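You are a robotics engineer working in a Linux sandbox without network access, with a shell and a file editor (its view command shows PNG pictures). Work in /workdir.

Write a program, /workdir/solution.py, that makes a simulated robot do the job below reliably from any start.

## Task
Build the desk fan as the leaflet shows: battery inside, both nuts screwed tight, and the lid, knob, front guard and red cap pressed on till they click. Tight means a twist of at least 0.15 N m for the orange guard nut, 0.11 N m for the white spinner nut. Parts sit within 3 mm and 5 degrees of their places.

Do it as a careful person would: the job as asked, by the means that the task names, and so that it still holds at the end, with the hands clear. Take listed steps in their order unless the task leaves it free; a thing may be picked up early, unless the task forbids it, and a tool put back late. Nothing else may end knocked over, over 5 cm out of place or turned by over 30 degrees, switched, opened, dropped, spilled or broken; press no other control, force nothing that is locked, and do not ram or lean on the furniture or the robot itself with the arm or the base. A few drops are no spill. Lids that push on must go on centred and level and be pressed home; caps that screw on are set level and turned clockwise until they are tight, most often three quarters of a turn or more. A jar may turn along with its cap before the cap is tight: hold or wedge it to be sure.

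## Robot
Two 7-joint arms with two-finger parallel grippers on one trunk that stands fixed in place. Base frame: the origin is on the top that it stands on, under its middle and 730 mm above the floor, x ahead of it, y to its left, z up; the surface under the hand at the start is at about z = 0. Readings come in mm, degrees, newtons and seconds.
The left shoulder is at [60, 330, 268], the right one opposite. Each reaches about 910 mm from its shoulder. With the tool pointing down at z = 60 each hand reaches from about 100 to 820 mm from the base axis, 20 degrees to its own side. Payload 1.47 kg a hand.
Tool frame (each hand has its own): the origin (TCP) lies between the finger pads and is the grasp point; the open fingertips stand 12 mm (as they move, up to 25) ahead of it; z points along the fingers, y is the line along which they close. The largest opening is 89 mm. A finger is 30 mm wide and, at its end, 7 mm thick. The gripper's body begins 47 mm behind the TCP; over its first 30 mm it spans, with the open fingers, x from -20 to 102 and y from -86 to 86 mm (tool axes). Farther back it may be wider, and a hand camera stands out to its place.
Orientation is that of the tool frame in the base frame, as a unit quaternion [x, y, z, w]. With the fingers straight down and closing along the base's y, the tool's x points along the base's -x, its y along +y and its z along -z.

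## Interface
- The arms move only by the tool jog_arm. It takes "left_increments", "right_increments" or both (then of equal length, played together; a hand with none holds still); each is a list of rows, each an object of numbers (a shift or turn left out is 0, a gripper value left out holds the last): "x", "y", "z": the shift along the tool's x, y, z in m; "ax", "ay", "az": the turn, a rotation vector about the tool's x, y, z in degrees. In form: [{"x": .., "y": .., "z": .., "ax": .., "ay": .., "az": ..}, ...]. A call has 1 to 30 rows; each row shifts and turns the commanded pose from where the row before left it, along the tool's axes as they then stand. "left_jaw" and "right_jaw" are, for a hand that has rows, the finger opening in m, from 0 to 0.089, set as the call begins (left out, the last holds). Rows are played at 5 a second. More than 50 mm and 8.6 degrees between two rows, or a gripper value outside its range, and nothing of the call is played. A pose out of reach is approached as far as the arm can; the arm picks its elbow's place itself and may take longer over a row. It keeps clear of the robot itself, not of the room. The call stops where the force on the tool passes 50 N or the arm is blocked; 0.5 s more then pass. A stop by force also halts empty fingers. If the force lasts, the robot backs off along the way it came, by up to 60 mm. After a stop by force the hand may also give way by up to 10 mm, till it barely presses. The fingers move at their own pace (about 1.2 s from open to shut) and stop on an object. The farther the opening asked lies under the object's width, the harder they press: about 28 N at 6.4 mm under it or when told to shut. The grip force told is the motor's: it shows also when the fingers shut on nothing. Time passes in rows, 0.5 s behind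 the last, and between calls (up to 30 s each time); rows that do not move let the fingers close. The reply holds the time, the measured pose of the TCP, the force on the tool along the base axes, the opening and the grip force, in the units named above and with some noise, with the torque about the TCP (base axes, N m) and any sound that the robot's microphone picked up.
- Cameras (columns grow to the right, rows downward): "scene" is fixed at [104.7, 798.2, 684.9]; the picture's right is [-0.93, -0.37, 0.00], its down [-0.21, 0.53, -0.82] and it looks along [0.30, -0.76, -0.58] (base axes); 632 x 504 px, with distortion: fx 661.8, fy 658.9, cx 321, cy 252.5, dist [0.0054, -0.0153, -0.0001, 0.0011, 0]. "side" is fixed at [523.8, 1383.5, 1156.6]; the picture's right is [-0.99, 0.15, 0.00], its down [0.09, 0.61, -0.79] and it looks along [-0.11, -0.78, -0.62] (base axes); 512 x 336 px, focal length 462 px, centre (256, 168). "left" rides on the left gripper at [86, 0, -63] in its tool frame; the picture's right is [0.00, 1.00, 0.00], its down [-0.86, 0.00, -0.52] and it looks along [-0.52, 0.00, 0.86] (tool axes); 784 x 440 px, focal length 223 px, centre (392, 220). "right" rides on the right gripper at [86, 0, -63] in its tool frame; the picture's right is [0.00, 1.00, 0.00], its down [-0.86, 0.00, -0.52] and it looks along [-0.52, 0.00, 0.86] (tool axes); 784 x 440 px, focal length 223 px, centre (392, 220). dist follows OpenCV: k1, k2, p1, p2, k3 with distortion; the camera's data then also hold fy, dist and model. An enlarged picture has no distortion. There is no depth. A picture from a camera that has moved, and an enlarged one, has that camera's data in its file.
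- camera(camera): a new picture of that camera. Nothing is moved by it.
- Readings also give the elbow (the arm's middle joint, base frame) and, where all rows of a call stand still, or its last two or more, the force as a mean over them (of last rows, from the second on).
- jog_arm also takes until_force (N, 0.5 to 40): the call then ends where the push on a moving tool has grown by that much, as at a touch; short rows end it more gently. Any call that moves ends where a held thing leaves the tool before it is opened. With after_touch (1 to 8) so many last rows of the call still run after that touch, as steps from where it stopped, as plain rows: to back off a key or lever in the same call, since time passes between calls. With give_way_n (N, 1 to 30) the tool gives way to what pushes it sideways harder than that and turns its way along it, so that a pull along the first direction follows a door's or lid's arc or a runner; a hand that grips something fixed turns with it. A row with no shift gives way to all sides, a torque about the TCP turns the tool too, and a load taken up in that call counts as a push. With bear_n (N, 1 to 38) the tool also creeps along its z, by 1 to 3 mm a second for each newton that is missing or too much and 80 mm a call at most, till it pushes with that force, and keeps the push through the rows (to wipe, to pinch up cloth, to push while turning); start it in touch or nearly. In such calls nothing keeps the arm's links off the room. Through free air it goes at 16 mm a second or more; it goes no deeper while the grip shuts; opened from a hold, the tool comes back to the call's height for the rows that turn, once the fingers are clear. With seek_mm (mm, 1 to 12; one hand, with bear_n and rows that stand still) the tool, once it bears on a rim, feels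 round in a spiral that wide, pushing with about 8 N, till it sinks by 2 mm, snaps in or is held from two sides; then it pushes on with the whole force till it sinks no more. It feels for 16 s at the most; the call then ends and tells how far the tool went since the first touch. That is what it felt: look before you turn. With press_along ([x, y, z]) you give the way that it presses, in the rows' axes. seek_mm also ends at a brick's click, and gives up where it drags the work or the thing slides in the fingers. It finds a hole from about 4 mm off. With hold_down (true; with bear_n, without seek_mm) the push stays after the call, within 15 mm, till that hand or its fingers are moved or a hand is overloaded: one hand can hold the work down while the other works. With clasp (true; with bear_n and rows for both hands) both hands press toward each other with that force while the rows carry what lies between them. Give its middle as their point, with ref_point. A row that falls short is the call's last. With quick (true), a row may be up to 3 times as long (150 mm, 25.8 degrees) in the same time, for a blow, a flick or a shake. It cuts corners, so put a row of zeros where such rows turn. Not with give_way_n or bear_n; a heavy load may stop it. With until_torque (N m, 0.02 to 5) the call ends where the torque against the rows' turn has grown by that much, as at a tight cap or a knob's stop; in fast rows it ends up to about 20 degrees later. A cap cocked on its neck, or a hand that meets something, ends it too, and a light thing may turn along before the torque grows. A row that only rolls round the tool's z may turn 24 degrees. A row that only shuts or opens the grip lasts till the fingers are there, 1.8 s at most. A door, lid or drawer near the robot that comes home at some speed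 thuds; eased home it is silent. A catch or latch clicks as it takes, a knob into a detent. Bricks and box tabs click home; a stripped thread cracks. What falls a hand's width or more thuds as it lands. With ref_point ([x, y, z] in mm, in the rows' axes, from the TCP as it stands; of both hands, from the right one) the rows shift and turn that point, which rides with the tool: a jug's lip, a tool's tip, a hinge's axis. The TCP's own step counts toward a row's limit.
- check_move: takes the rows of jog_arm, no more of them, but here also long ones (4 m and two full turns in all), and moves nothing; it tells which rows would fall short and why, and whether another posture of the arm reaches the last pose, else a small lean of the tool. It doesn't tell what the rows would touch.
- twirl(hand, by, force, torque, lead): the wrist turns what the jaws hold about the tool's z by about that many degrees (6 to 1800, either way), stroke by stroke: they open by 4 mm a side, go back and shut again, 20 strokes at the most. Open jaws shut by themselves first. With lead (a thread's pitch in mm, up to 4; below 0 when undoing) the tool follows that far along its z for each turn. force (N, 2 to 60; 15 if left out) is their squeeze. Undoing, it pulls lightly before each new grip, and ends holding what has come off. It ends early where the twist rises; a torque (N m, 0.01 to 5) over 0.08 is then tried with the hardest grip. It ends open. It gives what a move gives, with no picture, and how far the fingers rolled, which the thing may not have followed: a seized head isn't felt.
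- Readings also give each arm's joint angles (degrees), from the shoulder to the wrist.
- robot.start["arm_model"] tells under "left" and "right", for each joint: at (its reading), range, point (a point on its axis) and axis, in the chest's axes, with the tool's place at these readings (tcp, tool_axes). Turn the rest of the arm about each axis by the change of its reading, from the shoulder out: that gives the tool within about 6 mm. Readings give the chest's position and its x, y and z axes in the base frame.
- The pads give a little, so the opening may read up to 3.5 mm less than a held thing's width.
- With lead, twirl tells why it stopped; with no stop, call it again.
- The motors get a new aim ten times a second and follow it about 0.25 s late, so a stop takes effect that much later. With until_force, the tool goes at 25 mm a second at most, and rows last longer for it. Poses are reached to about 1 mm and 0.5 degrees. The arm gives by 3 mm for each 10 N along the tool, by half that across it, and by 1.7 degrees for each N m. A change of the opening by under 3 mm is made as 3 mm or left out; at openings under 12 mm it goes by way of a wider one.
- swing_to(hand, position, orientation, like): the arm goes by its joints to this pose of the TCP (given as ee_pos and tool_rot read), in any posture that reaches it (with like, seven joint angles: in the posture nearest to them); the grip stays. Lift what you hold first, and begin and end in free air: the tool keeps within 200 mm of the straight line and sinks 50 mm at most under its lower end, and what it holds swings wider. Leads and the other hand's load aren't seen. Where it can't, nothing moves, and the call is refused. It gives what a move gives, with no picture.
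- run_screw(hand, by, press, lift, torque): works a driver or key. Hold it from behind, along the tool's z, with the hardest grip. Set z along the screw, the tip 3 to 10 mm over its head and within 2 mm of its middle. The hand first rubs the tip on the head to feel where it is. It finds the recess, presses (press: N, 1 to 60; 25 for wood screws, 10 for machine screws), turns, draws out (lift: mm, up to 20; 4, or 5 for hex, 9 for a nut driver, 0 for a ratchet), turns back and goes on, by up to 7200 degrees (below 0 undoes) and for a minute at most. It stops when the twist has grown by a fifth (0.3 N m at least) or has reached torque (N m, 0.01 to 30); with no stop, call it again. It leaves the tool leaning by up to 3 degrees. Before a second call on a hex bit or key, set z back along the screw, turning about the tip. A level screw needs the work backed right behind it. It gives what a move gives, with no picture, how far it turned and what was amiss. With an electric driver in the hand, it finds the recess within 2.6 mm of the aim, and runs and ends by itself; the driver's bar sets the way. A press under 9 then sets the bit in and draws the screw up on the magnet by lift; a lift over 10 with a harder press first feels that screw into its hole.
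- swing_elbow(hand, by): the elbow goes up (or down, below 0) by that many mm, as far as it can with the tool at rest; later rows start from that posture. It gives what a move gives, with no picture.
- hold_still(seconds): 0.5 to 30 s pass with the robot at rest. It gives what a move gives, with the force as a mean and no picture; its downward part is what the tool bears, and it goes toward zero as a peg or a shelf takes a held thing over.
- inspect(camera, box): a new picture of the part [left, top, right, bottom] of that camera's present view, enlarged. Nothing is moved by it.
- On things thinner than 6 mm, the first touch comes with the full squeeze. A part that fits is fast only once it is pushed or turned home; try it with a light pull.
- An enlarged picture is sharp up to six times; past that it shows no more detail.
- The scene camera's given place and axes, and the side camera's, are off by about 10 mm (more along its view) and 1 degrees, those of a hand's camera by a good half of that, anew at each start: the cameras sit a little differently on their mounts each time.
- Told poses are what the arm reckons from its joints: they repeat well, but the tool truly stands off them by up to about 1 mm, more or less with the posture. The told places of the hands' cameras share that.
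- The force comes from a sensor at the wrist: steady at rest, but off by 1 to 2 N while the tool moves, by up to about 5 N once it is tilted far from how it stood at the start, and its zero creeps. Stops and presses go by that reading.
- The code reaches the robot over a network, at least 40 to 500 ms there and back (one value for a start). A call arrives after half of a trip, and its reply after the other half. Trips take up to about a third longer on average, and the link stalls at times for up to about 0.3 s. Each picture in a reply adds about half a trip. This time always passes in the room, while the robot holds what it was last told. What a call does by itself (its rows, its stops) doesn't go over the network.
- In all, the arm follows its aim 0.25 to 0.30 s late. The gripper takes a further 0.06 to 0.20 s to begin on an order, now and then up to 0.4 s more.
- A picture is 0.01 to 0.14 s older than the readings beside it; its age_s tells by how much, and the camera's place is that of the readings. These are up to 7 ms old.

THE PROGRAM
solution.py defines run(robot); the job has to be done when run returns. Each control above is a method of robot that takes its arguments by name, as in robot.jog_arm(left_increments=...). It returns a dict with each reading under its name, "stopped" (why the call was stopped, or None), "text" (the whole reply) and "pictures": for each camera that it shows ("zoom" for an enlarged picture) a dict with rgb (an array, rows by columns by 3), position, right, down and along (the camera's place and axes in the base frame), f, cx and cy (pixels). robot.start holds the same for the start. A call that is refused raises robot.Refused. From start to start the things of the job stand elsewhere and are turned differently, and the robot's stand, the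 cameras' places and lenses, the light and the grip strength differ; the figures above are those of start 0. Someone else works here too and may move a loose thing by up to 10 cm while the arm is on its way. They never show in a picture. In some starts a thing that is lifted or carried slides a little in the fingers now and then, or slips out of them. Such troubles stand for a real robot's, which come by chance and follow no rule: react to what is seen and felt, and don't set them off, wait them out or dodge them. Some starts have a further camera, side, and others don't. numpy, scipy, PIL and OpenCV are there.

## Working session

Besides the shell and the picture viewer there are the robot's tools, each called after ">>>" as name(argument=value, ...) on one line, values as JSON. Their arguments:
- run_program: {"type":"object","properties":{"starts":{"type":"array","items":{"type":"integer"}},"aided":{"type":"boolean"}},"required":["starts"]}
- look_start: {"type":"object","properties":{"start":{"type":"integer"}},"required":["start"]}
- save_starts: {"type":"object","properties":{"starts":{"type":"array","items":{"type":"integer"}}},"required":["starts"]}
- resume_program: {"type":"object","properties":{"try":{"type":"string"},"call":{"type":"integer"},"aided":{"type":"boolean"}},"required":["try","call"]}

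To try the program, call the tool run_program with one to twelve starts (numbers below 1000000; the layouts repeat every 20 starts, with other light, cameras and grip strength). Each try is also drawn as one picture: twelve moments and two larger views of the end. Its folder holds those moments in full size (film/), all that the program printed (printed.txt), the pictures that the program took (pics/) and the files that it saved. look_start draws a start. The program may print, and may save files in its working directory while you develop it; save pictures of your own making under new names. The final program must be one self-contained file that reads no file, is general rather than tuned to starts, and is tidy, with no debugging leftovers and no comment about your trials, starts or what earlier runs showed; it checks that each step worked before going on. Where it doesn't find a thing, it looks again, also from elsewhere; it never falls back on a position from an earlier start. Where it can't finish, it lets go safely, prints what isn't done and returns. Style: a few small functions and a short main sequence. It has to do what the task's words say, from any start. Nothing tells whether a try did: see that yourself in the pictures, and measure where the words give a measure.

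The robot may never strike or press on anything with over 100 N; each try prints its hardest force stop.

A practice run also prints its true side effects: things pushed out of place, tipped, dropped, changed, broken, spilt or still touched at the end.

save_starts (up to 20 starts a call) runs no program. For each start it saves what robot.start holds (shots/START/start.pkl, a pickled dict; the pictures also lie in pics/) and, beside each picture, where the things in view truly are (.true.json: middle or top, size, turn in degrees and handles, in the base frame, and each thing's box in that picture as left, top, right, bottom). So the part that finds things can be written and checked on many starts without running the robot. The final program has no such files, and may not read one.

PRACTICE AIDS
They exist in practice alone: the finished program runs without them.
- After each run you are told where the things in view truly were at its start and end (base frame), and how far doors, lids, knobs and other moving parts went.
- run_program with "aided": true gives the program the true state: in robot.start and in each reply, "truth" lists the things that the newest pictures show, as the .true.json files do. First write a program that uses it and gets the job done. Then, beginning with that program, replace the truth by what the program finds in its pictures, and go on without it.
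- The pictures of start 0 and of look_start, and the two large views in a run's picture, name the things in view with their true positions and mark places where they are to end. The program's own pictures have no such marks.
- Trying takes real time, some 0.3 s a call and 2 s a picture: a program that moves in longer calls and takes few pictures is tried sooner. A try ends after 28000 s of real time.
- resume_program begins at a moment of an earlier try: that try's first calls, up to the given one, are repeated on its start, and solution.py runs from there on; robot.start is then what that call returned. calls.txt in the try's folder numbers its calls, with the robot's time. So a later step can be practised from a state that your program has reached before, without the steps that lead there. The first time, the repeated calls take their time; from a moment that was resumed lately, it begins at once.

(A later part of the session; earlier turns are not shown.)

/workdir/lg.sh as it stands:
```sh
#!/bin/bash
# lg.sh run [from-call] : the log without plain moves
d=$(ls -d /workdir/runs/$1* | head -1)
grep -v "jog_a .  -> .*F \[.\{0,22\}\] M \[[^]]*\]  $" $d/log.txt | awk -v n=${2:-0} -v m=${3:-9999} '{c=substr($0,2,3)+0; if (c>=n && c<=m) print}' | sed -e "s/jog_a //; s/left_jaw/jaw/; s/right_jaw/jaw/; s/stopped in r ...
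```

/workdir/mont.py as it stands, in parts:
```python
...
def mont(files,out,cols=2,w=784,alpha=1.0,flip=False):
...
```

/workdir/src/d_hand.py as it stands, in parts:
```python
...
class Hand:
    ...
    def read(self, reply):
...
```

```bash
cd /workdir && ls runs | tail -8; cat mont.py; ./lg.sh 020_start1 | grep -E "fit f.*(battery|knob|spinner)" | cut -c1-200
```

```text
018_start0
019_start0
020_start1
020_start2
020_start3
021_start2
021_start4
021_start5
import sys,cv2,numpy as np,glob,os
def mont(files,out,cols=2,w=784,alpha=1.0,flip=False):
    ims=[]
    for f in files:
        im=cv2.imread(f) if isinstance(f,str) else f
        if flip: im=im[::-1,::-1]
        h=int(w*440/784)
        s=min(w/im.shape[1],h/im.shape[0])
        im=cv2.resize(im,(int(im.shape[1]*s),int(im.shape[0]*s)),interpolation=cv2.INTER_AREA)
        c=np.zeros((h,w,3),np.uint8); c[:im.shape[0],:im.shape[1]]=cv2.convertScaleAbs(im,alpha=alpha)
        if isinstance(f,str): cv2.putText(c,os.path.basename(f)[:-4],(5,18),0,0.6,(0,255,255),2)
        ims.append(c)
    while len(ims)%cols: ims.append(np.zeros_like(ims[0]))
    cv2.imwrite(out,np.vstack([np.hstack(ims[i:i+cols]) for i in range(0,len(ims),cols)]))
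def zooms(run): return sorted(glob.glob(f'runs/{run}*/pics/*_zoom.png'))
[ 26 54s] fit f017 battery [436.85 33.14 4. ] yaw 0.1 tilt [0. 0.] q 0.75 moved [1.67 1.22 0. ] T [437.0, 33.0, 14.0] 0.0 0
[ 32 59s] fit f019 knob [ 261.86 -342.14 4. ] yaw -3.4 tilt [0. 0.] q 1.00 moved [ 0.68 -0.07 0. ] T [262.0, -342.0, 13.0] -90.0 0
[ 44 69s] fit f023 spinner nut [ 446.32 -236.72 4. ] yaw -1.4 tilt [0. 0.] q 0.99 moved [0.14 0.36 0. ] T [447.0, -237.0, 15.0] -90.0 0
[ 55 89s] fit f026 battery [434.37 33.01 0.43] yaw 1.4 tilt [-1.84 9.06] q 0.88 moved [-2.47 -0.14 -3.57] T [437.0, 33.0, 14.0] 0.0 0
[ 62 100s] fit f027 battery [432.64 33.32 0.79] yaw 1.1 tilt [-0.65 4.88] q 0.95 moved [-1.73 0.32 0.36] T [437.0, 33.0, 14.0] 0.0 0
[ 65 105s] fit f028 battery [435.22 33.75 33.16] yaw 1.8 tilt [-0.2 0.14] q 0.95 moved [ 2.05 -0.39 2.96] T [437.0, 34.0, 43.0] 2.0 0
[ 68 112s] fit f029 battery [268.62 -82.73 236.17] yaw -89.9 tilt [2.04 0.05] q 0.93 moved [-0.17 -2.38 0.31] T [269.0, -82.0, 246.0] -90.0 0
[ 72 116s] fit f031 battery [269.36 -78.25 57.93] yaw -89.8 tilt [-1.87 -0.24] q 0.91 moved [ 0.18 2.27 -0.28] T [270.0, -80.0, 68.0] -90.0 2
[ 78 123s] fit f033 battery [270.25 -80.53 37.57] yaw -89.9 tilt [-0.34 0.03] q 0.97 moved [-0.02 -0.12 -0.21] T [270.0, -82.0, 48.0] -90.0 0
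[ 78 123s] fit f034 battery [270.31 -80. 36.98] yaw -89.7 tilt [0.4 0.09] q 0.97 moved [ 0.07 0.52 -0.59] T [270.0, -82.0, 48.0] -90.0 0
[ 80 129s] fit f035 battery [267.84 -75.61 24.31] yaw -90.6 tilt [-2.86 2.1 ] q 0.89 moved [-0.21 2.59 0.41] T [268.0, -80.0, 35.0] -91.0 3
[ 83 132s] fit f036 battery [269.38 -83.18 58.41] yaw -89.9 tilt [3.38 0.38] q 0.97 moved [-0.07 -3. 0.51] T [270.0, -85.0, 68.0] -90.0 3
[ 89 141s] fit f038 battery [269.04 -77.65 16.07] yaw -89.6 tilt [-0.53 0.15] q 0.70 moved [-0.17 0.69 -0.07] T [269.0, -80.0, 26.0] -90.0 0
[ 89 141s] fit f039 battery [269.11 -78.14 16.06] yaw -89.7 tilt [ 0.22 -0.2 ] q 0.69 moved [ 0.07 -0.49 -0.01] T [269.0, -80.0, 26.0] -90.0 0
[ 93 147s] fit f040 battery [269.53 -72.57 14.89] yaw -90.0 tilt [2.27 0.29] q 0.95 moved [ 0.46 5.53 -1.17] T [270.0, -80.0, 23.0] -90.0 0
[140 228s] fit f056 knob [ 261.78 -343.14 3.8 ] yaw 0.1 tilt [0.27 0.13] q 1.00 moved [-0.08 -0.99 -0.2 ] T [262.0, -342.0, 13.0] -90.0 0
[140 228s] fit f057 knob [ 261.81 -343.18 3.8 ] yaw 0.1 tilt [0. 0.] q 1.00 moved [ 0.03 -0.04 -0. ] T [262.0, -342.0, 13.0] -90.0 0
[143 232s] fit f058 knob [ 261.69 -343.31 4.04] yaw 0.1 tilt [-0.45 0.45] q 1.00 moved [-0.12 -0.13 0.24] T [262.0, -342.0, 13.0] -90.0 0
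[143 232s] fit f059 knob [ 261.79 -343.12 4.14] yaw 0.1 tilt [0. 0.] q 1.00 moved [0.11 0.18 0.11] T [262.0, -342.0, 13.0] -90.0 0
[146 237s] fit f060 knob [ 261.77 -343.65 34. ] yaw 0.1 tilt [-0.62 0.24] q 1.00 moved [-0.12 -0.22 -0.14] T [262.0, -342.0, 43.0] -90.0 0
[146 237s] fit f061 knob [ 261.85 -343.44 34.1 ] yaw 0.1 tilt [-0. 0.] q 1.00 moved [0.07 0.21 0.1 ] T [262.0, -342.0, 43.0] -90.0 0
[149 242s] fit f062 knob [ 271.64 -153.21 241.03] yaw 0.1 tilt [4.54 1.07] q 0.94 moved [0.1 1.13 0.83] T [272.0, -153.0, 248.0] -97.0 0
[153 246s] fit f064 knob [ 269.72 -154.16 69.42] yaw 0.1 tilt [-0.57 -0.05] q 0.91 moved [ 0.04 -0. 0.18] T [270.0, -154.0, 77.0] -97.0 5
[153 246s] fit f065 knob [ 269.73 -154.06 69.43] yaw 0.1 tilt [-0.13 -0.19] q 0.91 moved [0. 0.11 0.02] T [270.0, -154.0, 77.0] -97.0 5
[161 258s] fit f067 knob [ 269.72 -153.77 40.73] yaw -0.4 tilt [ 0.44 -1.53] q 0.92 moved [0.09 0.19 0.2 ] T [269.0, -154.0, 48.0] -98.0 3
[161 258s] fit f068 knob [ 269.54 -154. 40.49] yaw -0.4 tilt [-0.12 -0.21] q 0.91 moved [-0.18 -0.23 -0.23] T [269.0, -154.0, 48.0] -98.0 3
[165 264s] fit f069 knob [ 269.16 -154.03 39.85] yaw -0.4 tilt [ 5.23 -0.29] q 0.97 moved [-0.34 -0.02 -0.65] T [269.0, -154.0, 48.0] -99.0 0
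[169 270s] fit f070 knob [ 269.23 -154.41 38.25] yaw -0.4 tilt [ 6.04 -1.15] q 0.94 moved [ 0.07 -0.38 -1.6 ] T [269.0, -154.0, 48.0] -99.0 0
[169 270s] fit f071 knob [ 269.14 -154.43 38.39] yaw -0.4 tilt [ 5.23 -0.29] q 0.95 moved [-0.09 -0.02 0.14] T [269.0, -154.0, 48.0] -99.0 0
[173 276s] fit f072 knob [ 269.27 -154.98 39.26] yaw -0.4 tilt [ 1.34 -0.05] q 0.95 moved [ 0.12 -0.55 0.87] T [269.0, -154.0, 48.0] -99.0 0
[173 276s] fit f073 knob [ 269.25 -154.4 39.54] yaw -0.4 tilt [ 5.23 -0.29] q 0.95 moved [-0.02 0.58 0.28] T [269.0, -154.0, 48.0] -99.0 0
[176 281s] fit f074 knob [ 269.03 -154.2 40.18] yaw -0.3 tilt [2.84 2.61] q 0.92 moved [-0.22 0.2 0.64] T [269.0, -154.0, 48.0] -99.0 0
[176 281s] fit f075 knob [ 269.26 -153.49 40.46] yaw -0.4 tilt [ 5.23 -0.29] q 0.93 moved [0.23 0.71 0.28] T [269.0, -154.0, 48.0] -99.0 0
[179 286s] fit f076 knob [ 268.96 -151.91 70.84] yaw -0.4 tilt [3.77 0.1 ] q 0.95 moved [ 0. -0.12 0.08] T [269.0, -153.0, 78.0] -99.0 0
[179 286s] fit f077 knob [ 269. -151.54 70.88] yaw -0.4 tilt [ 5.23 -0.29] q 0.91 moved [0.04 0.38 0.04] T [269.0, -153.0, 78.0] -99.0 0
[182 290s] fit f078 knob [ 268.84 -154.89 239.51] yaw 0.1 tilt [-1.27 1.18] q 0.90 moved [-0.12 -0.23 0.09] T [269.0, -155.0, 247.0] -99.0 5
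[182 290s] fit f079 knob [ 269.28 -153.64 240.13] yaw 0.1 tilt [-0.04 0.02] q 0.83 moved [0.45 1.26 0.62] T [269.0, -155.0, 247.0] -99.0 5
[186 294s] fit f081 knob [ 268.52 -154.43 68.73] yaw -0.4 tilt [-1.53 1.17] q 0.93 moved [-0.48 -1.49 -0.8 ] T [269.0, -154.0, 76.0] -99.0 5
[186 294s] fit f082 knob [ 268.7 -154.18 68.52] yaw -0.4 tilt [-0.04 -0.02] q 0.86 moved [ 0.18 0.25 -0.21] T [269.0, -154.0, 76.0] -99.0 5
[190 298s] fit f084 knob [ 269.67 -154.61 41.16] yaw 0.1 tilt [-5.4 0.72] q 0.99 moved [-0.08 -1.67 0.05] T [270.0, -153.0, 49.0] -98.0 7
[194 304s] fit f085 knob [ 270.08 -154.19 39.7 ] yaw 0.0 tilt [ 2.4 -0.07] q 1.00 moved [ 0.42 0.48 -1.47] T [270.0, -154.0, 48.0] -103.0 0
[194 304s] fit f086 knob [ 270.1 -154.7 39.39] yaw 0.0 tilt [0. 0.] q 0.94 moved [ 0.02 -0.52 -0.31] T [270.0, -154.0, 48.0] -103.0 0
[207 326s] fit f087 knob [ 270.08 -154.43 38. ] yaw 0.0 tilt [0.52 0.1 ] q 0.99 moved [-0.02 0.28 -1.4 ] T [270.0, -154.0, 47.0] -103.0 0
[207 326s] fit f088 knob [ 270.09 -154.49 37.97] yaw 0.0 tilt [0. 0.] q 0.99 moved [ 0.01 -0.06 -0.03] T [270.0, -154.0, 47.0] -103.0 0
[316 662s] fit f141 spinner nut [ 446.83 -236.3 4.46] yaw 0.1 tilt [0.08 0.1 ] q 1.00 moved [0.51 0.42 0.46] T [447.0, -237.0, 15.0] -90.0 0
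[316 662s] fit f142 spinner nut [ 446.84 -236.31 4.47] yaw 0.1 tilt [0. 0.] q 1.00 moved [ 0.01 -0.01 0.01] T [447.0, -237.0, 15.0] -90.0 0
[319 667s] fit f143 spinner nut [ 446.98 -236.68 4.95] yaw 0.1 tilt [-0.41 0.3 ] q 0.90 moved [ 0.14 -0.37 0.48] T [447.0, -237.0, 15.0] -90.0 0
[319 667s] fit f144 spinner nut [ 447. -236.61 4.95] yaw 0.1 tilt [0. 0.] q 0.91 moved [0.02 0.07 0. ] T [447.0, -237.0, 15.0] -90.0 0
[322 672s] fit f145 spinner nut [ 449.94 -239.91 34.9 ] yaw 0.1 tilt [-0.7 -0.58] q 0.77 moved [ 0.74 -0.1 0.25] T [450.0, -240.0, 44.0] -90.0 0
[322 672s] fit f146 spinner nut [ 449.7 -239.52 34.68] yaw 0.1 tilt [-0. -0.] q 0.77 moved [-0.24 0.39 -0.22] T [450.0, -240.0, 44.0] -90.0 0
[325 677s] fit f147 spinner nut [ 398.35 -102.56 240.48] yaw 0.1 tilt [1.36 1.2 ] q 0.94 moved [-0.65 0.77 -0.7 ] T [399.0, -104.0, 251.0] -90.0 0
[325 677s] fit f148 spinner nut [ 398.73 -103.08 240.7 ] yaw 0.1 tilt [-0. -0.] q 0.89 moved [ 0.38 -0.52 0.22] T [399.0, -104.0, 251.0] -90.0 0
[329 681s] fit f150 spinner nut [ 399.56 -102.67 185.75] yaw 0.1 tilt [1.82 1.41] q 0.92 moved [-0.27 0.51 -0.05] T [400.0, -104.0, 196.0] -90.0 0
[329 681s] fit f151 spinner nut [ 400.04 -103.41 186.18] yaw 0.1 tilt [-0. -0.] q 0.89 moved [ 0.48 -0.74 0.43] T [400.0, -104.0, 196.0] -90.0 0
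[333 684s] fit f153 spinner nut [ 401.76 -104.79 169.15] yaw 0.1 tilt [1.03 2.15] q 0.76 moved [ 1.96 -2.35 2.77] T [400.0, -103.0, 177.0] -89.0 1
[333 684s] fit f154 spinner nut [ 401.88 -105.36 169.55] yaw 0.1 tilt [-0.06 -0.1 ] q 0.71 moved [ 0.12 -0.57 0.4 ] T [400.0, -103.0, 177.0] -89.0 1
[335 702s] fit f155 spinner nut [ 400.85 -102.66 160.53] yaw -2.0 tilt [1.5 1.08] q 0.89 moved [-2.32 3.09 -1.92] T [401.0, -104.0, 170.0] -88.0 0
[335 702s] fit f156 spinner nut [ 401.3 -103.25 160.8 ] yaw -2.0 tilt [-0.02 -0.03] q 0.82 moved [ 0.45 -0.59 0.26] T [401.0, -104.0, 170.0] -88.0 0
[339 710s] fit f157 spinner nut [ 401.17 -102.93 160.51] yaw -2.0 tilt [1.08 0.67] q 0.99 moved [-0.11 0.29 -0.29] T [401.0, -104.0, 170.0] -88.0 0
[339 710s] fit f158 spinner nut [ 401.36 -103.23 160.71] yaw -2.0 tilt [0. 0.] q 0.98 moved [ 0.19 -0.3 0.2 ] T [401.0, -104.0, 170.0] -88.0 0
[341 714s] fit f159 spinner nut [ 400.78 -103.75 160.15] yaw -2.0 tilt [-0.35 0.25] q 0.98 moved [-0.58 -0.52 -0.55] T [401.0, -104.0, 170.0] -88.0 0
[341 714s] fit f160 spinner nut [ 400.82 -103.7 160.14] yaw -2.0 tilt [0. 0.] q 0.98 moved [ 0.03 0.06 -0.01] T [401.0, -104.0, 170.0] -88.0 0
[348 725s] fit f161 spinner nut [ 400.46 -103.94 160.37] yaw -2.0 tilt [-1.28 0.81] q 1.00 moved [-0.35 -0.24 0.23] T [401.0, -104.0, 170.0] -88.0 0
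[348 725s] fit f162 spinner nut [ 400.76 -103.63 160.62] yaw -2.0 tilt [0. 0.] q 0.99 moved [0.3 0.31 0.24] T [401.0, -104.0, 170.0] -88.0 0
[353 887s] fit f163 spinner nut [ 400.97 -104.13 154.37] yaw -2.0 tilt [ 0.03 -0.25] q 0.99 moved [ 0.21 -0.5 0.32] T [401.0, -104.0, 164.0] -92.0 0
[353 887s] fit f164 spinner nut [ 400.92 -104.13 154.36] yaw -2.0 tilt [0. 0.] q 1.00 moved [-0.05 -0. -0. ] T [401.0, -104.0, 164.0] -92.0 0
```

```bash
cd /workdir && python3 -c "
exec(open('mont.py').read())
d='runs/020_start1/'
fs=[glob.glob(d+f'f{n:03d}_*')[0] for n in (26,27,29,40,62,69,153,155)]
mont(fs,'/tmp/m.png',cols=2,w=700,alpha=1.4)"
```

```text
(no output)
```

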